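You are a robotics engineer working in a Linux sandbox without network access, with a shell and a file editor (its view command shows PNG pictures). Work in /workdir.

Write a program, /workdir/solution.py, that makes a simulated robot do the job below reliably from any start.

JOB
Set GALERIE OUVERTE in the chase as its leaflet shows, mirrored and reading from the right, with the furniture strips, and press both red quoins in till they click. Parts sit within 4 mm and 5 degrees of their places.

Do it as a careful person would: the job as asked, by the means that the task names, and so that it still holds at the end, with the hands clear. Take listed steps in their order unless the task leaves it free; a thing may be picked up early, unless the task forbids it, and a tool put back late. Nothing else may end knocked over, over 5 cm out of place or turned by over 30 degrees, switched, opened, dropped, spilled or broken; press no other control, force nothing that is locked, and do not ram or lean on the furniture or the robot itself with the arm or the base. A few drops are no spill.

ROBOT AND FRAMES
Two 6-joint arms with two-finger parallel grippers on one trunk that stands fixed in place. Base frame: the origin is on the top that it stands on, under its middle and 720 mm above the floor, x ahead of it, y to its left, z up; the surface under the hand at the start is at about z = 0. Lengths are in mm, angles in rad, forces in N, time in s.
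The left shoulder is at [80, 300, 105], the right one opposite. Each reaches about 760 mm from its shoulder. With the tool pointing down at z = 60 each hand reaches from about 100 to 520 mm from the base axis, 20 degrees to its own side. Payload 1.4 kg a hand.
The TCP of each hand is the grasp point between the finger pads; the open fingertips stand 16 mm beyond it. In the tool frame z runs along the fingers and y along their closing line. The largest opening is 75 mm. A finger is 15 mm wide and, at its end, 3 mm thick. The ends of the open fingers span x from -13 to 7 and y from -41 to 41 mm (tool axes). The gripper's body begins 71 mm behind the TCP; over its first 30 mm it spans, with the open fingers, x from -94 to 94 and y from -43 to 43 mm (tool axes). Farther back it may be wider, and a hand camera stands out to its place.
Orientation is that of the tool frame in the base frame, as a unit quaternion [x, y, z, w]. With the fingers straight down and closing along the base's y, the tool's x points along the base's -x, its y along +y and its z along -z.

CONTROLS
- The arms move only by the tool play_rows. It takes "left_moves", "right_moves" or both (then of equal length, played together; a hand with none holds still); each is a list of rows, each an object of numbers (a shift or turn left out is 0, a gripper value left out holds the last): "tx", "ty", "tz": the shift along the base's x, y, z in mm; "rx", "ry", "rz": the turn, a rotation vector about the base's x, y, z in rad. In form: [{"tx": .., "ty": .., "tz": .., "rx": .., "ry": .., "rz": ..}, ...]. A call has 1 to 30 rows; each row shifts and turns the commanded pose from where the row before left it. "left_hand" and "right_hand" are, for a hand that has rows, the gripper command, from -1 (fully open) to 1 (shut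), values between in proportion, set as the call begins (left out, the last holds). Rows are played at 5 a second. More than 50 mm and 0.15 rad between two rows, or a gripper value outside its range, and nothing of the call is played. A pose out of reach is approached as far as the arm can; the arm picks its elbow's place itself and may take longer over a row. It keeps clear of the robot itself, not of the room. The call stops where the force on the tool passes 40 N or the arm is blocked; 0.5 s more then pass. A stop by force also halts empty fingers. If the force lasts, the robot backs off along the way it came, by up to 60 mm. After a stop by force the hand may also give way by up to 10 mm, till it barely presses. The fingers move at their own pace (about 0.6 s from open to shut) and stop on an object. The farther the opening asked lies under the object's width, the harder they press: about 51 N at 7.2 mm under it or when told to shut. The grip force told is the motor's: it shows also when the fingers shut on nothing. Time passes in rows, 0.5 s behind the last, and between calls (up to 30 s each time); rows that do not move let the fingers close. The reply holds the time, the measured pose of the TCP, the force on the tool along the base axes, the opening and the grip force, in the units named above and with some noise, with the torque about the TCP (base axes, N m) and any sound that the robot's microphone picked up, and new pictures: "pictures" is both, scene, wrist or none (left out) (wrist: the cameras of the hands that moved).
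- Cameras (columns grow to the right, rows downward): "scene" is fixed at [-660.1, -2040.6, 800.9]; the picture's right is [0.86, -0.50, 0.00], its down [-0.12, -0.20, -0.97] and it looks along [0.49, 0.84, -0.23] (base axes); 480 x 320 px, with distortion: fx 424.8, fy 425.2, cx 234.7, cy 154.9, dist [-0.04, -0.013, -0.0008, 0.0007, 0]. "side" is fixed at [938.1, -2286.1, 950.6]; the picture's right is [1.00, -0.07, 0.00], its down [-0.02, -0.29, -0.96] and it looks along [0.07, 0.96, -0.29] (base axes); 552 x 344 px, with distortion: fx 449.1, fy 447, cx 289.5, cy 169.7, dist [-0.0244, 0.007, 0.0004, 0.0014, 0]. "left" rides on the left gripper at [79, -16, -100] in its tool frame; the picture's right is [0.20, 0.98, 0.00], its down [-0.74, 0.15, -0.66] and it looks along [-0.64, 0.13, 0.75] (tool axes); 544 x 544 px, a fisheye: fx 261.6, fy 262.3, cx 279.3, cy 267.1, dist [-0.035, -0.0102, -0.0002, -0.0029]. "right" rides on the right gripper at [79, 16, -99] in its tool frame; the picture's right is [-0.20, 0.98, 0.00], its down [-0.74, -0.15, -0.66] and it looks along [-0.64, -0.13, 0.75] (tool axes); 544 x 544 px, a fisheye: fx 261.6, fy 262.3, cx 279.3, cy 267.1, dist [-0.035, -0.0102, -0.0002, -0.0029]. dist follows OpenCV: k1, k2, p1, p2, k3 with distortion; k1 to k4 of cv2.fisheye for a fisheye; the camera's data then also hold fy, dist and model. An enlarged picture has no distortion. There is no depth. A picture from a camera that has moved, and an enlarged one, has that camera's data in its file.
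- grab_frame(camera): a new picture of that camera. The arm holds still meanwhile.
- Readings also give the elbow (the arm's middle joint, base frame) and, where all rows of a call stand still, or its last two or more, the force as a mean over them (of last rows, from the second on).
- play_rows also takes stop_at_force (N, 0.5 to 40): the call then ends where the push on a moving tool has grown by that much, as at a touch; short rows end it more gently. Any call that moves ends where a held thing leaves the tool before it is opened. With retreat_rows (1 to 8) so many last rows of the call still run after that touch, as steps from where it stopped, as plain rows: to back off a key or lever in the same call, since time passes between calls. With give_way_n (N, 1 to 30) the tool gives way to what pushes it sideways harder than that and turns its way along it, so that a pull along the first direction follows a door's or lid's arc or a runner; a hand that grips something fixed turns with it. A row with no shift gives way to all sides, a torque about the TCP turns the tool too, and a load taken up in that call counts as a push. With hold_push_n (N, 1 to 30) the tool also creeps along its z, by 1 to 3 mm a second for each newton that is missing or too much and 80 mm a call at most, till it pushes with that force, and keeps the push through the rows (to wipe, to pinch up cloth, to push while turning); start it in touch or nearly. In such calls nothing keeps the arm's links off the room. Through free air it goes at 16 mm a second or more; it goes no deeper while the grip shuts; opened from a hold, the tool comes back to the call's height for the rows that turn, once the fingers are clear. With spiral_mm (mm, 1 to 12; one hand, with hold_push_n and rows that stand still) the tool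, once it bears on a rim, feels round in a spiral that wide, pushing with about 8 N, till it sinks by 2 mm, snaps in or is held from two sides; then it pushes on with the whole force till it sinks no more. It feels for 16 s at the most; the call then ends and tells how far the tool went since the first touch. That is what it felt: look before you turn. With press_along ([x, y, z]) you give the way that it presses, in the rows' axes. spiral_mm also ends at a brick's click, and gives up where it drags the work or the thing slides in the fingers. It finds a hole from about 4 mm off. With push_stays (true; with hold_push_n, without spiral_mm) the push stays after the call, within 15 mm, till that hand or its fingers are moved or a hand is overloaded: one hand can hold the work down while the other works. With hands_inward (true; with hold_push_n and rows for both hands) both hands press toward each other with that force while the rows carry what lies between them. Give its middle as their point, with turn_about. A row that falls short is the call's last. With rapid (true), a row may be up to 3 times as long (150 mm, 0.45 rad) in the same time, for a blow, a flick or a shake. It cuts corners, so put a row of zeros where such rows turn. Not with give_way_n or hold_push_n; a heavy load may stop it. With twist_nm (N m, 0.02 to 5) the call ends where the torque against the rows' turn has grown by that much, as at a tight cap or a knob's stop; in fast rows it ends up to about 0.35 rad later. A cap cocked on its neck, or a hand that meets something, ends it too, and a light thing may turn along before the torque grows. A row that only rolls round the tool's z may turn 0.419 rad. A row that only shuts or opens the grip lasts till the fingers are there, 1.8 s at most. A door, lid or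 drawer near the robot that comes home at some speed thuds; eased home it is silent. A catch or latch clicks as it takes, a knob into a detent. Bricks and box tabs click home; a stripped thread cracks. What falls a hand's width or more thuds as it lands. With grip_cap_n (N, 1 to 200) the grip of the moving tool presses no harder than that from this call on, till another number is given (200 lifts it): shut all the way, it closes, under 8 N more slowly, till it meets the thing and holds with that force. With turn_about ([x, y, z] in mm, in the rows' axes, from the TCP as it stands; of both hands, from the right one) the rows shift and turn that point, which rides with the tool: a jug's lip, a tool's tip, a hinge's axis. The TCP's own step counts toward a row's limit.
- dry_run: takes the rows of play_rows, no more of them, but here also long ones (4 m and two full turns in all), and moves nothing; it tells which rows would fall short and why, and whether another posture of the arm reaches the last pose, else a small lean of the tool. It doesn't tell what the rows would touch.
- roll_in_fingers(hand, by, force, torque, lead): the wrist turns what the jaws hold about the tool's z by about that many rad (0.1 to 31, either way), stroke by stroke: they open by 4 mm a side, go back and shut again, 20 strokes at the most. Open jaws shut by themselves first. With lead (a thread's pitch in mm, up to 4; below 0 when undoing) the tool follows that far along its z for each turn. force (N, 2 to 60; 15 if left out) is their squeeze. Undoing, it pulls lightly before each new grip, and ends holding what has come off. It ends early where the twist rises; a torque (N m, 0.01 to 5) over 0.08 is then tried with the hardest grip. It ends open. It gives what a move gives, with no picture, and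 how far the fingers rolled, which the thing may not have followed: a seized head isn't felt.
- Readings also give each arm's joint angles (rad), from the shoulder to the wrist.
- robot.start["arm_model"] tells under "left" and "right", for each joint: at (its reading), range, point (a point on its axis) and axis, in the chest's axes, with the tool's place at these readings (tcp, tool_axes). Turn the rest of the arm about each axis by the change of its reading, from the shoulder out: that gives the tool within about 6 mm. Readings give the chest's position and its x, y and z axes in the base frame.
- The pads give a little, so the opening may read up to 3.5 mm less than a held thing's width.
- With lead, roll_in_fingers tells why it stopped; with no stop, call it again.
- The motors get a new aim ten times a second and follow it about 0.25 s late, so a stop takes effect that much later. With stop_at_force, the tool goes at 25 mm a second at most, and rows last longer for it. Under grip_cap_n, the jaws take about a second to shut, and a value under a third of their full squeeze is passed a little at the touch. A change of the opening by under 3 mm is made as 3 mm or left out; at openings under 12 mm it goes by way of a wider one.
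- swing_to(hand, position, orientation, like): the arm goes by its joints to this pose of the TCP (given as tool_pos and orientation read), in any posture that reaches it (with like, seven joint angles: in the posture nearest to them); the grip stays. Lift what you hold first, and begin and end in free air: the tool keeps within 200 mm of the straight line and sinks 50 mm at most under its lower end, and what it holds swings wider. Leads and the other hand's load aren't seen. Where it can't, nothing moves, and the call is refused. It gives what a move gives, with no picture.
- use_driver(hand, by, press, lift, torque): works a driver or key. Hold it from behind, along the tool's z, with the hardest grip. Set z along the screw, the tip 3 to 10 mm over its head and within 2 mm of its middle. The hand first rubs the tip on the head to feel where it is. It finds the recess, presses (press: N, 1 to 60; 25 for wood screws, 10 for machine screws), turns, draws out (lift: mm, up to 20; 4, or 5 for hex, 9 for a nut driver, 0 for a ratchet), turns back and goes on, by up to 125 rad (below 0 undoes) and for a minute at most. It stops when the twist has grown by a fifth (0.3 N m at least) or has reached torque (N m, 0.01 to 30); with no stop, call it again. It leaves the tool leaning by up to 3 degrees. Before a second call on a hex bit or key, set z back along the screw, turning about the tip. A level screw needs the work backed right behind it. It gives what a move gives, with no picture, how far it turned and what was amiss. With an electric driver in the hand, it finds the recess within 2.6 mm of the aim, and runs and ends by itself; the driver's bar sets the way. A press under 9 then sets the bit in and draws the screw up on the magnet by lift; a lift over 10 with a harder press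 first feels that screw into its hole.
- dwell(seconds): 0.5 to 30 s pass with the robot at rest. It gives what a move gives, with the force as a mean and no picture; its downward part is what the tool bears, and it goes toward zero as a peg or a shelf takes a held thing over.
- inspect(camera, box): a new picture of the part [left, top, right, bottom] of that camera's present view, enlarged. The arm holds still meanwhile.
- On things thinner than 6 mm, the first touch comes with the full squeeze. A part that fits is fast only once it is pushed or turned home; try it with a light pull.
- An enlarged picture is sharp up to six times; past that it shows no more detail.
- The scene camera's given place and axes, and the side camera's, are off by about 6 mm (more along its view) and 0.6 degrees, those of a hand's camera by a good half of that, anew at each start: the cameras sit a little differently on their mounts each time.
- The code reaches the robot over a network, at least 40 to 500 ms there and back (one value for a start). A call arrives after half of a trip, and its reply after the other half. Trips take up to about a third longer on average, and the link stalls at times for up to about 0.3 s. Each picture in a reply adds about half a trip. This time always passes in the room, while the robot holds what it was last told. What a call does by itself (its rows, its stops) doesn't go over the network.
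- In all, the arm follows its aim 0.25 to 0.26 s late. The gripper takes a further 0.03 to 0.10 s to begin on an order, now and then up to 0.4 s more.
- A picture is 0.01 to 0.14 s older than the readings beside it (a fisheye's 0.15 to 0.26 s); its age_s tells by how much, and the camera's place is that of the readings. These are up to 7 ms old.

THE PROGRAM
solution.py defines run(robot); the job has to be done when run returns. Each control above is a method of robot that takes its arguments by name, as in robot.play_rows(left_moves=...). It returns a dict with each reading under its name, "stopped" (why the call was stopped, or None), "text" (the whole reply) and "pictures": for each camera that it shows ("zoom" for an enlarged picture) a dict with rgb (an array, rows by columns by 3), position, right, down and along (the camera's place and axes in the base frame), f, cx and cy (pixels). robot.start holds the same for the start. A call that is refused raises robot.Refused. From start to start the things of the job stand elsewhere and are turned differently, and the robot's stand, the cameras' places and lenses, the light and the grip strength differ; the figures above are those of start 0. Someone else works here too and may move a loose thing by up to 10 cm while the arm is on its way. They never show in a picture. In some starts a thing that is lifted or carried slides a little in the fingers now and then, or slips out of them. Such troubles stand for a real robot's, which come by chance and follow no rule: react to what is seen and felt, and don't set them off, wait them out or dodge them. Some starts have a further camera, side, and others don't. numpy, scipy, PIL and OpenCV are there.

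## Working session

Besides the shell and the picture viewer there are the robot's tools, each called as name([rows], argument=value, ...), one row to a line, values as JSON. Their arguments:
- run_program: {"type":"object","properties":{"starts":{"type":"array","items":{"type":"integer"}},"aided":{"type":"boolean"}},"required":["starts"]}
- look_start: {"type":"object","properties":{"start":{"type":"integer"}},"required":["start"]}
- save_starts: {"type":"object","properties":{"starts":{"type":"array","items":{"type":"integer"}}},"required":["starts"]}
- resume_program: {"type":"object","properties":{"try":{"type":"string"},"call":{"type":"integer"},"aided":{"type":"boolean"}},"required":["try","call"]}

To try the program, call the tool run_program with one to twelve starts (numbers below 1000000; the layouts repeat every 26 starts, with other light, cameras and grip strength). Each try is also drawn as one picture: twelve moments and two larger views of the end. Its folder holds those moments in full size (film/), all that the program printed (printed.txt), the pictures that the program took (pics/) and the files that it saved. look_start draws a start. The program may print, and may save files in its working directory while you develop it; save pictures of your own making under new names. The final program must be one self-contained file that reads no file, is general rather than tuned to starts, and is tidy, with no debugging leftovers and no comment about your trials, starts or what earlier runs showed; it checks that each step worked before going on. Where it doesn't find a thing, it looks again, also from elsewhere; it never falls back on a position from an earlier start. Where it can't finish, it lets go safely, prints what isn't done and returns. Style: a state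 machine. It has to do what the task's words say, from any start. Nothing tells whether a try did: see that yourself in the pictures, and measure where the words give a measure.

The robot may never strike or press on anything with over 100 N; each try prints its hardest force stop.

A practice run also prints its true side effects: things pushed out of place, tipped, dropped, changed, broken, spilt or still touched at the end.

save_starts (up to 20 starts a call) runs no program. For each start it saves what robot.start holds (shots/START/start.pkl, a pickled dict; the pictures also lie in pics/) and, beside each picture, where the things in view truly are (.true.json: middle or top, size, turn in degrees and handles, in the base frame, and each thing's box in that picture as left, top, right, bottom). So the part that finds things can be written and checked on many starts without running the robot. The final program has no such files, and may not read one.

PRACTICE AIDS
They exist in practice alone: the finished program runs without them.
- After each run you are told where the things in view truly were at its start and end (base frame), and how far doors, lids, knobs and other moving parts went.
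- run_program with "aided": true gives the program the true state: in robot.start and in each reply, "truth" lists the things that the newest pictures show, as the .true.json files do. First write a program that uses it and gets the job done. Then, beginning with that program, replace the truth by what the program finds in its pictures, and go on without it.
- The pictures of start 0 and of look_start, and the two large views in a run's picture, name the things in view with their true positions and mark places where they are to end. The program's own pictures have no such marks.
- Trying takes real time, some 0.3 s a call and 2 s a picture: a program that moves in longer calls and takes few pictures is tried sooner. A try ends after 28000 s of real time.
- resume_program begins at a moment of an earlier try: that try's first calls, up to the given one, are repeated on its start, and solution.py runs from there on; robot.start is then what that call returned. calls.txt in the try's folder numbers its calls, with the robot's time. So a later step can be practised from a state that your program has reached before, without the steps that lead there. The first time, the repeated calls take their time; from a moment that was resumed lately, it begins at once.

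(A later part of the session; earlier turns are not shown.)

```bash
cd /workdir/dev && cat p1_model.py p2_vision.py
```

```text
"""Sets GALERIE OUVERTE in the chase, adds the furniture and presses the quoins home.

The hand cameras are located against a model of the things on the board, so that every
move is made in the board's frame and not by the motors' readings alone.  The right hand
sets all parts; the left hand passes over those that lie beyond the right one's reach.
Lengths are in mm and angles in rad.
"""
import copy
import enum
import itertools
from collections import Counter
from dataclasses import dataclass

import cv2
import numpy as np
from scipy.spatial.transform import Rotation

# ---------------------------------------------------------------------------- poses


def pose(position=(0, 0, 0), rotation=None):
    matrix = np.eye(4)
    matrix[:3, 3] = position
    if rotation is not None:
        matrix[:3, :3] = rotation
    return matrix


def turn(vector):
    return pose(rotation=Rotation.from_rotvec(vector).as_matrix())


def flat(x, y, z, yaw=0.0):
    return pose((x, y, z)) @ turn((0, 0, yaw))


def inverse(matrix):
    return pose(-matrix[:3, :3].T @ matrix[:3, 3], matrix[:3, :3].T)


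def apply(matrix, points):
    return np.asarray(points, float) @ matrix[:3, :3].T + matrix[:3, 3]


def nudged(matrix, step):
    """The pose shifted by step[:3] and turned about its own origin by step[3:]."""
    return pose(matrix[:3, 3] + step[:3], turn(step[3:])[:3, :3] @ matrix[:3, :3])


def difference(matrix, other):
    """The step that nudges other to matrix."""
    rotation = Rotation.from_matrix(matrix[:3, :3] @ other[:3, :3].T)
    return np.r_[matrix[:3, 3] - other[:3, 3], rotation.as_rotvec()]


def yaw_of(matrix):
    return np.arctan2(-matrix[0, 1], matrix[1, 1])


def wrap(angle, period=2 * np.pi):
    return (angle + period / 2) % period - period / 2


def length(vector):
    return float(np.linalg.norm(vector))


# ---------------------------------------------------------------------------- the things
# A thing's origin is the middle of its underside.  As set in the chase, its x points
# away from the robot and its y to the left.

BOARD_TOP = 12.0
BOARD_SIZE = (318.0, 798.0, 12.0)
CHASE_SIZE = (168.0, 234.0, 16.0)
HOLLOW = (138.0, 204.0)
FLOOR = 3.0
SEATS = (-55.0, 55.0)
QUOIN_PROUD = 2.2
LETTER_DEPTH, LETTER_HEIGHT, SHOULDER = 42.0, 23.0, 20.0
LETTER_WIDTH = {"G": 31.0, "A": 33.0, "L": 25.6, "E": 24.0, "R": 29.5, "I": 17.5,
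                "O": 27.7, "U": 26.4, "V": 30.0, "T": 23.0}
BAR_SIZE = {"long strip": (17.0, 186.0, 16.0), "short strip": (17.0, 119.0, 16.0),
            "quoin": (18.0, 50.0, 18.0)}

#GLYPHS#

# Usual colours of the materials: lit from above, and on a side.
COLOURS = {
    "table": ((98, 122, 97), (98, 122, 97)),
    "board": ((201, 166, 108), (105, 80, 42)),
    "wood": ((198, 156, 94), (113, 78, 36)),
    "ink": ((75, 71, 63), (34, 25, 16)),
    "iron": ((112, 112, 107), (29, 30, 29)),
    "outer iron": ((112, 112, 107), (72, 57, 35)),
    "white": ((175, 172, 162), (90, 90, 86)),
    "mark": ((177, 60, 52), (177, 60, 52)),
    "long strip": ((160, 102, 60), (54, 28, 10)),
    "short strip": ((130, 72, 53), (53, 29, 20)),
    "quoin": ((190, 76, 68), (81, 24, 14)),
}
MATERIAL = {name: 2 * index for index, name in enumerate(COLOURS)}
PALETTE = np.array([colour for pair in COLOURS.values() for colour in pair], float)
GLYPH_SCALE = 8


def block(size, centre=(0.0, 0.0), foot=0.0):
    low = np.array([centre[0] - size[0] / 2, centre[1] - size[1] / 2, foot])
    return low, low + size


def points_along(start, end, spacing, margin):
    span = length(end - start)
    count = max(int((span - 2 * margin) / spacing), 1)
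    share = (margin + (np.arange(count) + 0.5) * (span - 2 * margin) / count) / span
    return start + share[:, None] * (end - start), np.tile((end - start) / span, (count, 1))


def box_edges(low, high, spacing, top_only=False):
    ring = np.array([(low[0], low[1]), (high[0], low[1]), (high[0], high[1]), (low[0], high[1])])
    lines = []
    for here, there in zip(ring, np.roll(ring, -1, axis=0)):
        lines.append((np.r_[here, high[2]], np.r_[there, high[2]]))
        if not top_only:
            lines.append((np.r_[here, low[2]], np.r_[there, low[2]]))
            lines.append((np.r_[here, low[2]], np.r_[here, high[2]]))
    return [points_along(a, b, spacing, 1.2) for a, b in lines if length(b - a) > 3]


class Thing:
    """A rigid thing made of boxes, with points on its edges for fitting it to pictures."""

    def __init__(self, kind, place=None):
        self.kind = kind
        self.pose = np.eye(4) if place is None else place
        self.is_letter = kind in LETTER_WIDTH
        self.glyph = None
        if kind == "board":
            self.size = np.array(BOARD_SIZE)
            self.boxes = [(*block(self.size), "board")]
            edges = box_edges(*block(self.size), 5.0)
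        elif kind == "chase":
            edges = self._shape_chase()
        elif self.is_letter:
            self.size = np.array([LETTER_DEPTH, LETTER_WIDTH[kind], LETTER_HEIGHT])
            body = block((*self.size[:2], SHOULDER))
            self.boxes = [(*body, "wood")]
            edges = box_edges(*body, 3.0)
        else:
            self.size = np.array(BAR_SIZE[kind])
            self.boxes = [(*block(self.size), kind)]
            edges = box_edges(*block(self.size), 2.0)
            if kind == "quoin":
                stripe = block((2.4, 44.0, 0.05), foot=self.size[2])
                self.boxes.append((*stripe, "white"))
                edges += box_edges(*stripe, 3.0, top_only=True)
        self.relief_from = sum(len(points) for points, _ in edges)
        if self.is_letter and kind in GLYPHS:
            edges += self._shape_glyph()
        self.points = np.vstack([points for points, _ in edges])
        self.tangents = np.vstack([tangents for _, tangents in edges])

    def _shape_chase(self):
        self.size = np.array(CHASE_SIZE)
        depth, width, height = CHASE_SIZE
        rim = (depth - HOLLOW[0]) / 2
        self.boxes = [(*block((depth, width, FLOOR)), "iron")]
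        for side in (-1, 1):
            self.boxes.append((*block((rim, width, height), (side * (depth - rim) / 2, 0)), "iron"))
            self.boxes.append((*block((depth, rim, height), (0, side * (width - rim) / 2)), "iron"))
            self.boxes.append((*block((0.1, width, height), (side * depth / 2, 0)), "outer iron"))
            self.boxes.append((*block((depth, 0.1, height), (0, side * width / 2)), "outer iron"))
        edges = box_edges(*block(self.size), 2.5)
        edges += box_edges(*block((*HOLLOW, height)), 2.5, top_only=True)
        for seat in SEATS:
            mark = block((4.0, 50.0, 0.05), (-HOLLOW[0] / 2 - 4.0, seat), height)
            self.boxes.append((*mark, "mark"))
            edges += box_edges(*mark, 2.5, top_only=True)
            for side in (-1, 1):
                tick = block((16.0, 2.5, 3.0), (-HOLLOW[0] / 2 + 8.0, seat + side * 27.0), FLOOR)
                self.boxes.append((*tick, "white"))
        return edges

    def _shape_glyph(self):
        outlines = [np.array(ring.split(), float).reshape(-1, 2) / 10 for ring in GLYPHS[self.kind]]
        self.glyph = np.zeros((48 * GLYPH_SCALE, 48 * GLYPH_SCALE), np.uint8)
        cv2.fillPoly(self.glyph, [np.round((ring[:, ::-1] + 24) * GLYPH_SCALE).astype(np.int32)
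                                  for ring in outlines], 1)
        edges = []
        for ring in outlines:
            corners = np.c_[ring, np.full(len(ring), LETTER_HEIGHT)]
            for a, b in zip(corners, np.roll(corners, -1, axis=0)):
                if length(b - a) > 1.5:
                    edges.append(points_along(a, b, 1.6, 0.5))
        return edges

    def inked(self, points):
        cell = np.clip(np.round((points[:, :2] + 24) * GLYPH_SCALE), 0, len(self.glyph) - 1).astype(int)
        return self.glyph[cell[:, 0], cell[:, 1]] > 0

    def edges_from(self, eye):
        """Edge points and their directions in the board's frame, as they show from the eye."""
        points = self.points.copy()
        relief, along = points[self.relief_from:], self.tangents[self.relief_from:]
        to_eye = apply(inverse(self.pose), eye) - relief
        facing = along[:, 1] * to_eye[:, 0] - along[:, 0] * to_eye[:, 1] > 0
        relief[facing, 2] = SHOULDER
        return apply(self.pose, points), self.tangents @ self.pose[:3, :3].T

    def hit(self, eye, rays):
        """For each ray, the distance to this thing and the index of the colour met there."""
        eye, rays = apply(inverse(self.pose), eye), rays @ self.pose[:3, :3]
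        rays = np.where(np.abs(rays) < 1e-9, 1e-9, rays)
        distance, colour = np.full(len(rays), np.inf), np.zeros(len(rays), int)
        for low, high, material in self.boxes:
            first, second = (low - eye) / rays, (high - eye) / rays
            entries = np.minimum(first, second)
            entry = entries.max(axis=1)
            met = (entry <= np.maximum(first, second).min(axis=1)) & (entry > 0) & (entry < distance)
            distance[met] = entry[met]
            colour[met] = MATERIAL[material] + (np.abs(self.pose[2, entries[met].argmax(axis=1)]) < 0.7)
        if self.glyph is not None:
            for level in np.linspace(LETTER_HEIGHT, SHOULDER + 0.05, 4):
                entry = (level - eye[2]) / rays[:, 2]
                met = (entry > 0) & (entry < distance) & self.inked(eye + entry[:, None] * rays)
                distance[met] = entry[met]
                colour[met] = MATERIAL["ink"] + (level < LETTER_HEIGHT)
        return distance, colour

    def at(self, place):
        twin = copy.copy(self)
        twin.pose = place
        return twin

    @property
    def centre(self):
        return apply(self.pose, (0, 0, self.size[2] / 2))

    def footprint(self, margin=0.0):
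        signs = np.array([(-1, -1), (1, -1), (1, 1), (-1, 1)])
        return apply(self.pose, np.c_[signs * (self.size[:2] / 2 + margin), np.zeros(4)])[:, :2]


def cast(things, eye, rays):
    """For each ray: the distance, the index of the thing (-1 for the table) and the colour met."""
    distance = eye[2] / np.maximum(-rays[:, 2], 1e-6)
    owner, colour = np.full(len(rays), -1), np.full(len(rays), MATERIAL["table"])
    for index, thing in enumerate(things):
        offset = thing.centre - eye
        near = np.flatnonzero(offset @ offset - (rays @ offset) ** 2 < thing.size @ thing.size / 4 + 1)
        if len(near):
            reach, met_colour = thing.hit(eye, rays[near])
            met = reach < distance[near]
            distance[near[met]], owner[near[met]], colour[near[met]] = reach[met], index, met_colour[met]
    return distance, owner, colour


# ---------------------------------------------------------------------------- pictures

TIP = 16.0
# Sections of a finger: height in the tool's z, its span in x, and its thickness in front.
FINGER = ((TIP, -5.9, 6.2, 2.6), (-10.0, -26.2, 6.2, 7.2), (-35.0, -43.0, 7.5, 20.0),
          (-56.0, -52.0, 9.0, 33.0), (-72.0, -52.0, 12.0, 33.0))
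PALM = np.array([(x, y, z) for x in (-55, 14) for y in (-70, -20, 20, 70) for z in (-69, -100, -150)])


def finger_corners(section, side, opening):
    height, back, front, thickness = section
    return [(x, side * (opening / 2 + y), height)
            for x, y in ((back, 0), (front, 0), (front, thickness), (back, 2.6))]


def camera_pose(picture):
    axes = np.array([picture["right"], picture["down"], picture["along"]]).T
    return pose(picture["position"], Rotation.from_matrix(axes).as_matrix())


def tone(rgb):
    """Brightness, redness and greenness on a log scale, where a colour cast is only an offset."""
    red, green, blue = np.moveaxis(np.log(np.maximum(rgb, 0) + 10.0), -1, 0)
    return np.stack([(red + green + blue) / 3, red - blue, green - (red + blue) / 2], axis=-1)


PALETTE_TONE = tone(PALETTE)


def square_grid(centre, count, cell):
    steps = np.arange(-count, count + 1) * cell
    return centre + np.stack(np.meshgrid(steps, steps, 0, indexing="ij"), axis=-1)[:, :, 0]


class View:
    """A hand camera's picture, with the camera's pose in the board's frame."""

    def __init__(self, picture, camera, mount, opening):
        self.picture, self.pose = picture, camera
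        self.rgb = picture["rgb"].astype(np.float32)
        self.focal = np.array([picture["f"], picture.get("fy", picture["f"])])
        self.middle = np.array([picture["cx"], picture["cy"]])
        self.lens = picture["dist"] if picture.get("model") == "fisheye" else None
        self.clear = self._clear_pixels(mount, opening)
        self.rgb *= self._white_balance()

    @property
    def eye(self):
        return self.pose[:3, 3]

    def _bend(self, angle):
        k, square = self.lens, angle * angle
        return 1 + square * (k[0] + square * (k[1] + square * (k[2] + square * k[3])))

    def pixels_of(self, local):
        if self.lens is None:
            scale = 1 / np.maximum(local[:, 2], 1e-3)
        else:
            radius = np.hypot(local[:, 0], local[:, 1]) + 1e-9
            angle = np.minimum(np.arctan2(radius, local[:, 2]), 1.3)
            scale = angle * self._bend(angle) / radius
        return local[:, :2] * scale[:, None] * self.focal + self.middle

    def project(self, points):
        return self.pixels_of(apply(inverse(self.pose), points))

    def rays(self, pixels):
        plane = (pixels - self.middle) / self.focal
        radius = np.hypot(plane[:, 0], plane[:, 1]) + 1e-9
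        angle = np.arctan(radius) if self.lens is None else radius
        for _ in range(0 if self.lens is None else 6):
            angle = radius / self._bend(np.minimum(angle, 1.3))
        return np.c_[plane * (np.sin(angle) / radius)[:, None], np.cos(angle)] @ self.pose[:3, :3].T

    def _clear_pixels(self, mount, opening):
        """Marks the pixels that show the room, and not the hand or the lens's dark rim."""
        rows, columns = self.rgb.shape[:2]
        clear = np.zeros((rows, columns), np.uint8)
        if self.lens is None:
            clear[3:-3, 3:-3] = 1
        else:
            cv2.circle(clear, tuple(int(v) for v in np.round(self.middle)), min(rows, columns) // 2 - 6, 1, -1)
            clear[:3], clear[-3:], clear[:, :3], clear[:, -3:] = 0, 0, 0, 0
        solids = [finger_corners(a, side, opening) + finger_corners(b, side, opening)
                  for side in (-1, 1) for a, b in zip(FINGER, FINGER[1:])]
        for solid in solids + [PALM]:
            hull = cv2.convexHull(np.round(self.pixels_of(apply(inverse(mount), solid))).astype(np.int32))
            cv2.fillConvexPoly(clear, hull, 0)
        return cv2.erode(clear, np.ones((7, 7), np.uint8))

    def _white_balance(self):
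        """Gains for the three channels that give the board its usual colour."""
        pixels = self.project(square_grid((*self.eye[:2], BOARD_TOP), 50, 5.0).reshape(-1, 3))
        colours = self.colours_at(pixels[None])[0, self.is_clear(pixels)]
        usual = seen = PALETTE[MATERIAL["board"]]
        for share in (1.0, 0.7, 0.5, 0.5):
            alike = np.all(np.abs(tone(colours) - tone(seen)) < share * np.array([0.9, 0.4, 0.2]), axis=1)
            if alike.sum() > 100:
                seen = np.median(colours[alike], axis=0)
        return usual / seen

    def is_clear(self, pixels):
        cell = np.round(np.clip(pixels, 0, np.array(self.clear.shape[::-1]) - 1)).astype(int)
        return self.clear[cell[..., 1], cell[..., 0]] > 0

    def colours_at(self, pixels):
        pixels = pixels.astype(np.float32)
        return cv2.remap(self.rgb, pixels[..., 0], pixels[..., 1], cv2.INTER_LINEAR)


def mount_by_fingers(view, mount, opening):
    """The camera's pose on the tool, shifted until the fingers' outline lies on their picture."""
    lines = []
    for side in (-1, 1):
        tip, middle, root = (np.array(finger_corners(section, side, opening)) for section in FINGER[:3])
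        outline = [root[0], middle[0], tip[0], tip[1], tip[2], middle[2]][::side]
        spacings = (4.0, 2.5, 2.0, 0.25, 1.5)[::side]
        lines += [points_along(a, b, spacing, 0.4) for a, b, spacing in zip(outline, outline[1:], spacings)]
    points, tangents = (np.vstack(column) for column in zip(*lines))
    local = apply(inverse(mount), points)
    along = view.pixels_of(local + 0.3 * tangents @ mount[:3, :3]) - view.pixels_of(local)
    normals = along[:, ::-1] * (1, -1) / np.linalg.norm(along, axis=1)[:, None]
    shift = np.zeros(3)
    for span, step, width in ((10.0, 1.0, 1.5), (1.2, 0.2, 0.8)):
        steps = np.arange(-span, span + 0.01, step)
        shifts = shift + np.stack(np.meshgrid(steps, steps, 1.5 * steps), axis=-1).reshape(-1, 3)
        pixels = view.pixels_of((local + shifts[:, None]).reshape(-1, 3)).reshape(len(shifts), -1, 2)
        outside, inside = (view.colours_at(pixels + k * width * normals).max(axis=2) for k in (1, -1))
        shift = shifts[np.minimum(outside - inside, 70).sum(axis=1).argmax()]
    return mount @ pose(-shift)


def expected_edges(view, things, wanted):
    """The visible edge points of the wanted things, with the change of tone across each."""
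    parts = [thing.edges_from(view.eye) for thing in wanted]
    owner = np.concatenate([np.full(len(points), things.index(thing))
                            for thing, (points, _) in zip(wanted, parts)])
    points, tangents = (np.vstack(column) for column in zip(*parts))
    pixels = view.project(points)
    along = view.project(points + 0.5 * tangents) - pixels
    stretch = np.linalg.norm(along, axis=1) + 1e-9
    normals = along[:, ::-1] * (1, -1) / stretch[:, None]
    keep = view.is_clear(pixels) & (stretch > 0.15)
    owner, points, pixels, normals, stretch = (a[keep] for a in (owner, points, pixels, normals, stretch))
    offset = points - view.eye
    reach = np.linalg.norm(offset, axis=1)
    rays = np.vstack([offset / reach[:, None]] + [view.rays(pixels + s * normals) for s in (-1.6, -0.3, 0.3, 1.6)])
    distance, _, colour = (a.reshape(5, -1) for a in cast(things, view.eye, rays))
    change = PALETTE_TONE[colour[4]] - PALETTE_TONE[colour[1]]
    contrast = np.linalg.norm(change / (0.3, 0.12, 0.08), axis=1)
    keep = ((distance[0] > reach - 0.7) & (contrast > 1.1)
            & (colour[1] // 2 == colour[2] // 2) & (colour[3] // 2 == colour[4] // 2) & (colour[2] != colour[3]))
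    weight = np.minimum(stretch * 2.5, 1.0) * np.minimum(contrast / 3, 1.0)
    return tuple(a[keep] for a in (owner, points, pixels, normals, change, weight))


def find_edges(view, pixels, normals, change, radius, count=3):
    """Searches along each normal for steps of the expected kind; gives their offsets and merits."""
    offsets = np.arange(-radius - 2, radius + 2.01, 0.5)
    line = pixels[:, None] + offsets[None, :, None] * normals[:, None]
    side = normals[:, None, ::-1] * (0.8, -0.8)
    profile = sum(view.colours_at(line + k * side) for k in (-1, 0, 1)) / 3
    tones = tone(profile)
    seen = tones[:, 8:] - tones[:, :-8]
    spread = (0.25, 0.07, 0.05) + np.abs(change) * (0.45, 0.3, 0.3) + 0.12 * np.abs(change[:, 1:]).max(axis=1)[:, None]
    direction = change / spread ** 2
    response = np.einsum("nsk,nk->ns", seen, direction) / np.einsum("nk,nk->n", change, direction)[:, None]
    mismatch = (((seen - change[:, None]) / spread[:, None]) ** 2).sum(axis=2)
    per_channel = direction @ np.array([(1 / 3, 1 / 3, 1 / 3), (1, 0, -1), (-0.5, 1, -0.5)])
    slope = (profile[:, 6:-2] + profile[:, 5:-3] - profile[:, 3:-5] - profile[:, 2:-6])
    step = profile[:, 8:] - profile[:, :-8]
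    axis = step + 0.5 * step * (per_channel[:, None] * step > 0)
    sharp = np.einsum("nsk,nsk->ns", slope, axis) / (np.linalg.norm(axis, axis=2) + 1e-6)
    before, here, after = sharp[:, :-2], sharp[:, 1:-1], sharp[:, 2:]
    peak = (here >= before) & (here > after) & (response[:, 1:-1] > 0.3) & view.is_clear(line[:, 5:-5])
    merit = peak * np.minimum(response[:, 1:-1], 1.0) / (1 + mismatch[:, 1:-1] / 4)
    place = offsets[5:-5] + 0.25 * (before - after) / np.minimum(before - 2 * here + after, -1e-6)
    best = np.argsort(-merit, axis=1)[:, :count]
    return np.take_along_axis(place, best, axis=1), np.take_along_axis(merit, best, axis=1)


def fit(view, things, spreads, radii=(10, 6, 3, 2)):
    """Moves the view and the things in spreads so that the things' edges meet those in the picture.

    spreads gives, for the view and for each thing that is to be used, how far it may be off in
    x, y, z and about these axes (0 for what is known).  Returns for each thing the number of its
    edge points in sight and the share of them that were found.
    """
    used = [thing for thing in things if thing in spreads]
    movers = [view] + used
    slot = np.zeros(len(things), int)
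    slot[[things.index(thing) for thing in used]] = np.arange(1, len(movers))
    starts = [mover.pose for mover in movers]
    stiffness = 1 / np.maximum(np.concatenate([spreads[mover] for mover in movers]), 1e-6) ** 2
    for radius in radii:
        owner, points, pixels, normals, change, weight = expected_edges(view, things, used)
        if len(owner) < 5:
            return {thing: (0, 0.0) for thing in used}
        owner = slot[owner]
        place, merit = find_edges(view, pixels, normals, change, radius)
        frames = np.array([mover.pose for mover in movers])[owner]
        local = np.einsum("nji,nj->ni", frames[:, :3, :3], points - frames[:, :3, 3])
        rows = np.arange(len(owner))
        for scale in np.geomspace(0.6 * radius, max(0.25 * radius, 0.6), 4):
            frames = np.array([mover.pose for mover in movers])[owner]
            lever = np.einsum("nij,nj->ni", frames[:, :3, :3], local)
            points = lever + frames[:, :3, 3]
            now = view.project(points)
            gaps = place - np.einsum("nk,nk->n", now - pixels, normals)[:, None]
            liking = merit / (1 + (gaps / scale) ** 2) ** 2
            choice = liking.argmax(axis=1)
            gap, trust = gaps[rows, choice], liking[rows, choice] * weight / scale ** 2
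            pull = np.stack([np.einsum("nk,nk->n", view.project(points + 0.1 * axis) - now, normals) * 10
                             for axis in np.eye(3)], axis=1)
            jacobian = np.zeros((len(owner), len(movers), 6))
            jacobian[:, 0] = -np.c_[pull, np.cross(points - view.eye, pull)]
            jacobian[rows, owner] = np.c_[pull, np.cross(lever, pull)]
            jacobian = jacobian.reshape(len(owner), -1)
            drift = np.concatenate([difference(mover.pose, start) for mover, start in zip(movers, starts)])
            step = np.linalg.solve((jacobian.T * trust) @ jacobian + np.diag(stiffness),
                                   jacobian.T @ (trust * gap) - stiffness * drift)
            for mover, part in zip(movers, step.reshape(-1, 6)):
                mover.pose = nudged(mover.pose, part)
    found = (np.abs(gap) < 1.0) & (merit[rows, choice] > 0.15)
    sight = np.bincount(owner, weight, len(movers))
    shares = np.bincount(owner, weight * found, len(movers)) / np.maximum(sight, 1e-6)
    return {thing: (sight[index], shares[index]) for index, thing in enumerate(movers) if index}
```

```bash
cd /workdir/dev && cat p2b_detect.py p3_arm.py
```

```text
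# ---------------------------------------------------------------------------- finding things

MODELS = {kind: Thing(kind) for kind in ("board", "chase", *LETTER_WIDTH, *BAR_SIZE)}
TWO_WAYS_ALIKE = ("board", "O", "I", *BAR_SIZE)
SHARP_RANGE = 340.0
# How far a pose may be off in x, y, z and about these axes.
KNOWN = np.zeros(6)
RESTING = np.array([0.7, 0.7, 0.0, 0.0, 0.0, 0.012])
SLID = np.array([4.0, 4.0, 0.0, 0.0, 0.0, 0.1])
ASKEW = np.array([4.0, 4.0, 4.0, 0.15, 0.15, 0.1])
CAMERA = np.array([3.0, 3.0, 3.0, 0.02, 0.02, 0.02])


class Patch:
    """A square of a picture as seen from above, with how much better each colour of the palette
    explains each of its cells than the known things do."""

    def __init__(self, view, things, centre, radius, cell):
        self.eye, self.cell = view.eye, cell
        self.points = square_grid(centre, int(radius / cell), cell)
        shape = self.points.shape[:2]
        self.rays = (self.points - self.eye) / np.linalg.norm(self.points - self.eye, axis=2, keepdims=True)
        pixels = view.project(self.points.reshape(-1, 3)).reshape(*shape, 2)
        errors = (tone(view.colours_at(pixels)) - PALETTE_TONE[:, None, None]) / (0.33, 0.11, 0.06)
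        misfit = np.minimum((errors ** 2).sum(axis=3), 12).astype(np.float32)
        self.known = cast(things, self.eye, self.rays.reshape(-1, 3))[2].reshape(shape)
        self.gains = (np.take_along_axis(misfit, self.known[None], axis=0) - misfit) * view.is_clear(pixels)

    def match(self, thing, reach):
        """Shifts a thing from the patch's middle to where it gains most; gives the gain and the thing."""
        border = int(reach / self.cell)
        rays = self.rays[border:-border, border:-border]
        distance, colour = (a.reshape(rays.shape[:2]) for a in thing.hit(self.eye, rays.reshape(-1, 3)))
        scores = sum(cv2.matchTemplate(self.gains[index], np.float32((colour == index) & (distance < np.inf)),
                                       cv2.TM_CCORR) for index in np.unique(colour[distance < np.inf]))
        shift = (np.array(np.unravel_index(scores.argmax(), scores.shape)) - border) * self.cell
        return scores.max() * self.cell ** 2, thing.at(pose((*shift, 0)) @ thing.pose)


def best_matches(view, things, candidates, reach):
    """Tries candidates that stand at one spot; gives (gain, thing) pairs, the best first."""
    size = max(length(thing.size) for thing in candidates)
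    patch = Patch(view, things, candidates[0].centre, size / 2 + 15 + reach, max(1.5, size / 100))
    return sorted((patch.match(thing, reach) for thing in candidates), key=lambda pair: -pair[0])


def search(view, things, kinds, foot, reach):
    """The thing of one of these kinds, standing near foot, that best explains the picture."""
    step = np.pi / (12 if kinds[0] in LETTER_WIDTH else 24)
    candidates = [MODELS[kind].at(flat(*foot, yaw)) for kind in kinds
                  for yaw in np.arange(-np.pi / 2, (0.5 if kind in TWO_WAYS_ALIKE else 1.5) * np.pi - 0.01, step)]
    results = []
    for gain, thing in best_matches(view, things, candidates, reach)[:4]:
        for angle, near in ((step / 2, reach / 2), (step / 5, reach / 4)):
            turned = [thing.at(nudged(thing.pose, np.r_[np.zeros(5), k * angle])) for k in (0, -1, 1)]
            gain, thing = best_matches(view, things, turned, near)[0]
        results.append((gain, thing))
    return max(results, key=lambda pair: pair[0])


def corners_in_sight(view, thing):
    corners = np.c_[thing.footprint(), np.full(4, thing.centre[2])]
    return view.is_clear(view.project(corners)) & (np.linalg.norm(corners - view.eye, axis=1) < 1.3 * SHARP_RANGE)


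def camera_over_board(view):
    """The camera's pose in the board's own frame, or None unless a corner of the board shows."""
    _, board = search(view, [], ["board"], (*view.eye[:2], 0), 450)
    spreads = {view: np.array([0, 0, 8, 0.07, 0.07, 0]), board: 5 * SLID}
    sight, share = fit(view, [board], spreads, (30, 20, 12, 8, 5, 3, 2))[board]
    if sight > 50 and share > 0.6 and corners_in_sight(view, board).any():
        return inverse(board.pose) @ view.pose
    return None


def strange_spots(view, things):
    """Middle and area of each patch on the board that the known things don't explain."""
    patch = Patch(view, things, (*view.eye[:2], BOARD_TOP + 10), 270, 3.0)
    bare = np.isin(patch.known, (MATERIAL["board"], MATERIAL["iron"]))
    near = np.linalg.norm(patch.points - view.eye, axis=2) < SHARP_RANGE
    odd = np.uint8((patch.gains[MATERIAL["wood"]:].max(axis=0) > 5) & bare & near)
    odd = cv2.morphologyEx(cv2.morphologyEx(odd, cv2.MORPH_OPEN, np.ones((2, 2))), cv2.MORPH_CLOSE, np.ones((3, 3)))
    count, labels = cv2.connectedComponents(odd)
    blobs = sorted((patch.points[labels == label] for label in range(1, count)), key=len, reverse=True)
    return [(blob.mean(axis=0), len(blob) * patch.cell ** 2) for blob in blobs if len(blob) > 30]


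def height_under(things, point):
    return 200.0 - cast(things, np.array([*point[:2], 200.0]), np.array([[0.0, 0.0, -1.0]]))[0][0]


def identify(view, things, spot, families):
    """The thing that stands at a spot, or None if none shows there whole and clearly.

    families gives lists of kinds of like size, each with how far its middle may lie from the spot.
    """
    foot = (*spot[:2], height_under(things, spot))
    results = [search(view, things, kinds, foot, reach) for kinds, reach in families]
    results.sort(key=lambda pair: -pair[0])
    for gain, thing in results:
        if gain < max(0.5 * results[0][0], 1.5 * thing.size[0] * thing.size[1]):
            continue
        spread = SLID if foot[2] < BOARD_TOP + FLOOR + 1 else ASKEW
        sight, share = fit(view, things + [thing], {view: KNOWN, thing: spread}, (8, 5, 3, 2))[thing]
        if sight > 25 and share > 0.55:
            return thing if corners_in_sight(view, thing).sum() >= (3 if thing.kind == "chase" else 4) else None
    return None


# ---------------------------------------------------------------------------- the scene

PART_FAMILIES = ((list(LETTER_WIDTH), 18), (["quoin"], 18), (["short strip"], 30), (["long strip"], 40))


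def overlap(outline, other):
    hulls = [cv2.convexHull(np.float32(points[:, :2])) for points in (outline, other)]
    return cv2.intersectConvexConvex(*hulls)[0]


class Scene:
    """What is known of the board, the chase, the loose parts and the parts that are set."""

    def __init__(self, board):
        self.board, self.chase, self.loose, self.set = board, None, [], []
        self.chase_was = None

    @property
    def things(self):
        return [self.board] + self.loose + ([self.chase] + self.set if self.chase else [])

    def locate(self, view, held, unsure):
        """Fits the view and the things in it; gives what fit gives, or None if they don't agree."""
        starts = {mover: mover.pose for mover in self.things + [view]}
        outcomes = []
        for doubt, radii in ((1, (12, 7, 4, 2)), (3, (28, 18, 12, 7, 4, 2))):
            spreads = {thing: RESTING for thing in self.things}
            spreads.update({**unsure, self.board: KNOWN, view: doubt * CAMERA})
            found = fit(view, self.things + held, spreads, radii)
            agreed = sum(sight * share for sight, share in found.values() if share > 0.55)
            outcomes.append((agreed, found, {mover: mover.pose for mover in starts}))
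            for mover, start in starts.items():
                mover.pose = start
            if agreed > 0.6 * sum(sight for sight, _ in found.values()):
                break
        agreed, found, poses = max(outcomes, key=lambda outcome: outcome[0])
        if agreed < 50:
            return None
        view.pose = poses[view]
        for thing, (sight, share) in found.items():
            if sight > 15 and share > 0.5 and length(thing.centre - view.eye) < SHARP_RANGE:
                thing.pose = poses[thing]
        return found

    def forget_missing(self, view, found):
        """Drops the chase and the loose parts that are not where they were."""
        def is_gone(thing):
            sight, share = found[thing]
            return sight > 30 and share < 0.4 and length(thing.centre - view.eye) < SHARP_RANGE
        self.loose = [part for part in self.loose if not is_gone(part)]
        if self.chase and is_gone(self.chase):
            self.chase, self.chase_was = None, self.chase.pose

    def discover(self, view, held):
        """Adds the things that show in the view and are not yet known."""
        for spot, area in strange_spots(view, self.things + held):
            if any(length((spot - part.centre)[:2]) < 12 for part in self.things[1:]):
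                continue
            if area > 7000 and not self.chase:
                self.chase = identify(view, self.things + held, spot, [(["chase"], 120)])
                for part in self.set if self.chase else []:
                    part.pose = self.chase.pose @ inverse(self.chase_was) @ part.pose
            elif area < 7000:
                part = identify(view, self.things + held, spot, PART_FAMILIES)
                if part:
                    self.add(part)

    def add(self, part):
        """Takes in a part, in place of any that was thought to stand there."""
        self.loose = [other for other in self.loose if overlap(other.footprint(), part.footprint()) < 100]
        self.loose.append(part)

    def is_free(self, outline, height, but):
        """Tells whether nothing but one thing rises above a height within an outline."""
        for thing in self.things:
            if thing is not but and length(thing.centre[:2] - outline.mean(axis=0)[:2]) < 300:
                for low, high, _ in thing.boxes:
                    corners = apply(thing.pose, list(itertools.product(*zip(low, high))))
                    if corners[:, 2].max() > height and overlap(outline, corners) > 0:
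                        return False
        return True


# ---------------------------------------------------------------------------- the arms

DOWN = turn((0, np.pi, 0))
ROW_KEYS = ("tx", "ty", "tz", "rx", "ry", "rz")
FULL_OPENING = 75.0


def shifted(matrix, x=0.0, y=0.0, z=0.0):
    return pose((x, y, z)) @ matrix


def between(start, end, share):
    """A tool pose on the straight way from start to end, whose yaw never passes half a turn."""
    yaws = np.array([yaw_of(start), yaw_of(end)])
    leans = [difference(turn((0, 0, -yaw)) @ tool, DOWN)[3:] for yaw, tool in zip(yaws, (start, end))]
    weights = np.array([1 - share, share])
    position = weights @ (start[:3, 3], end[:3, 3])
    return flat(*position, weights @ yaws) @ turn(weights @ leans) @ DOWN


class Arm:
    """An arm that is moved by its tool's true pose.

    How far the readings are off that pose is learnt from the hand camera's pictures, as offsets
    of the joints, the base and the tool.
    """

    def __init__(self, robot, side):
        self.robot, self.side = robot, side
        model = robot.start["arm_model"][side]
        self.real_joints = np.flatnonzero(np.any(model["axis"], axis=1))
        self.rest, self.limits, pivots, axes = (np.array(model[key], float)[self.real_joints]
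                                                for key in ("at", "range", "point", "axis"))
        chest = pose(robot.start["chest position"], np.array(robot.start["chest axes"]).T)
        self.pivots = apply(chest, pivots)
        self.axes = axes @ chest[:3, :3].T / np.linalg.norm(axes, axis=1)[:, None]
        self.rest_tool = chest @ pose(model["tcp"], Rotation.from_matrix(np.array(model["tool_axes"]).T).as_matrix())
        spread = np.r_[[0.03] * 6, [0.012] * 6, [0.004] * 6, 8, 8, 5, 0.01, 0.01, 0.02, 2, 2, 2, 0.01, 0.01, 0.01]
        self.offsets, self.doubt = np.zeros(len(spread)), np.diag(spread ** 2)
        self.heard = ""
        self.take(robot.start)
        self.aim, self.unsure_of_aim = self.read, 0.3
        self.seen_at, self.remainder = self.joints, np.zeros(6)
        self.held, self.grip, self.width = None, None, 0.0
        self.given_mount = inverse(self.read) @ camera_pose(robot.start["pictures"][side])
        self.mount, self.mounts = self.given_mount, []
        self.view_in(robot.start["pictures"][side])

    def take(self, reply):
        rotation = Rotation.from_quat(reply[self.side + "_orientation"]).as_matrix()
        self.read = pose(reply[self.side + "_tool_pos"], rotation)
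        self.joints = np.array(reply[self.side + "_joint angles"])[self.real_joints]
        self.opening = reply[self.side + "_grip_width"]
        self.force = np.array(reply[self.side + "_contact_force"])
        self.heard += str(reply.get("heard") or "")
        self.reply = reply

    def has_lost_hold(self):
        return self.held is not None and self.opening < self.width - 5

    def view_in(self, picture):
        """The view in a new picture.  The first few with open fingers also tell where the camera sits."""
        self.read = camera_pose(picture) @ inverse(self.given_mount)
        if self.opening > FULL_OPENING - 1 and len(self.mounts) < 5:
            view = View(picture, self.tool @ self.mount, self.mount, self.opening)
            self.mounts.append(mount_by_fingers(view, self.given_mount, self.opening)[:3, 3])
            self.mount = pose(np.median(self.mounts, axis=0), self.given_mount[:3, :3])
        return View(picture, self.tool @ self.mount, self.mount, self.opening)

    # ---- kinematics

    def forward(self, joints):
        """The tool's pose at these joint angles, and how it moves with each of them."""
        frame, lines = np.eye(4), []
        turns = Rotation.from_rotvec(self.axes * (joints - self.rest)[:, None]).as_matrix()
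        for pivot, axis, rotation in zip(self.pivots, self.axes, turns):
            lines.append((apply(frame, pivot), frame[:3, :3] @ axis))
            frame = frame @ pose(pivot - rotation @ pivot, rotation)
        tool = frame @ self.rest_tool
        pivots, axes = np.array(lines).transpose(1, 0, 2)
        return tool, np.c_[np.cross(axes, tool[:3, 3] - pivots), axes].T

    def joints_for(self, tool):
        """The joint angles for this reading of the tool's pose, or None beyond the arm's length."""
        joints = self.rest.copy()
        joints[0] = np.arctan2(*(tool[:3, 3] - self.pivots[0])[1::-1])
        joints[5] = joints[0] - yaw_of(tool)
        for _ in range(15):
            reached, jacobian = self.forward(joints)
            step = np.linalg.lstsq(jacobian, difference(tool, reached), rcond=None)[0]
            joints = joints + step / max(1.0, np.abs(step).max() / 0.4)
            if np.abs(step).max() < 1e-3:
                return joints
        return None

    def reaches(self, tool, margin=0.04):
        joints = self.joints_for(self.reading_for(tool))
        return joints is not None and np.all(np.abs(joints - self.limits.mean(axis=1))
                                             < np.ptp(self.limits, axis=1) / 2 - margin)

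    # ---- readings and truth

    def _influence(self, joints):
        tool, jacobian = self.forward(joints)
        of_base = np.eye(6)
        of_base[:3, 3:] = np.cross(np.eye(3), tool[:3, 3] - self.pivots[0]).T
        return np.c_[jacobian, jacobian * jacobian[2] / 300, jacobian * (joints - self.rest),
                     of_base, np.kron(np.eye(2), tool[:3, :3])]

    def error_at(self, joints):
        nearness = np.exp(-np.sum((joints - self.seen_at) ** 2) / 0.5)
        return self._influence(joints) @ self.offsets + nearness * self.remainder

    def learn(self, tool):
        """Takes in where a picture has shown the tool to be."""
        error, influence = difference(tool, self.read), self._influence(self.joints)
        noise = np.diag(np.array([0.8, 0.8, 0.6, 0.007, 0.007, 0.007]) ** 2)
        gain = np.linalg.solve(influence @ self.doubt @ influence.T + noise, influence @ self.doubt).T
        self.offsets = self.offsets + gain @ (error - influence @ self.offsets)
        self.doubt = self.doubt - gain @ influence @ self.doubt
        self.seen_at, self.remainder = self.joints, error - influence @ self.offsets

    @property
    def tool(self):
        return nudged(self.read, self.error_at(self.joints))

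    def reading_for(self, tool):
        reading = tool
        for _ in range(2):
            joints = self.joints_for(reading)
            reading = nudged(tool, -self.error_at(self.joints if joints is None else joints))
        return reading

    # ---- moving

    def play(self, aims, opening=None, **options):
        """Plays one row for each commanded pose; tells whether they all ran."""
        for first in range(0, len(aims), 30):
            batch = aims[first:first + 30]
            rows = [dict(zip(ROW_KEYS, difference(aim, before).tolist()))
                    for before, aim in zip([self.aim] + batch, batch)]
            if opening is not None:
                options[self.side + "_hand"] = float(np.clip(1 - 2 * opening / FULL_OPENING, -1, 1))
            self.take(self.robot.play_rows(**{self.side + "_moves": rows}, **options))
            if self.held is not None:
                self.held.pose = self.tool @ self.grip
            if self.reply["stopped"] or "out of reach" in self.reply["text"]:
                self.aim, self.unsure_of_aim = self.read, 1.0
                return False
            self.aim = batch[-1]
        return True

    def move(self, tool, pace=40.0, opening=None, **options):
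        """Goes straight to a pose, by at most about pace mm a row, and slows down toward its end."""
        start, goal = self.aim, self.reading_for(tool)
        step = difference(goal, start)
        turning = max(length(step[3:]), abs(yaw_of(goal) - yaw_of(start)))
        count = max(int(np.ceil(max(length(step[:3]) / pace, turning / 0.135))), 1)
        shares = np.minimum(np.r_[np.arange(1, count), count - 0.3, count, count] / count, 1)
        return self.play([between(start, goal, share) for share in shares], opening, **options)

    def fly(self, tool, pace=40.0, opening=None):
        """A move through free air, after which the distance to the command is the arm's sag."""
        if not self.move(tool, pace, opening):
            return False
        self.aim = nudged(self.aim, self.unsure_of_aim * difference(self.read, self.aim))
        self.unsure_of_aim = max(self.unsure_of_aim / (1 + self.unsure_of_aim), 0.12)
        return True

    def settle(self, tool, tolerance):
        """Makes up for the joints' friction by commanding a little beyond the pose."""
        goal, most = self.reading_for(tool), np.array([7, 7, 7, 0.03, 0.03, 0.03])
        for share in (1.0, 0.7, 0.7):
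            missing = difference(tool, self.tool)
            if np.all(np.abs(missing[:3]) < tolerance) and length(missing[3:]) < 0.015:
                break
            beyond = np.clip(difference(self.aim, goal) + share * missing, -most, most)
            if not self.play([nudged(goal, beyond)] * 2):
                return False
        return True

    def set_fingers(self, opening):
        return self.play([self.aim], opening)
```

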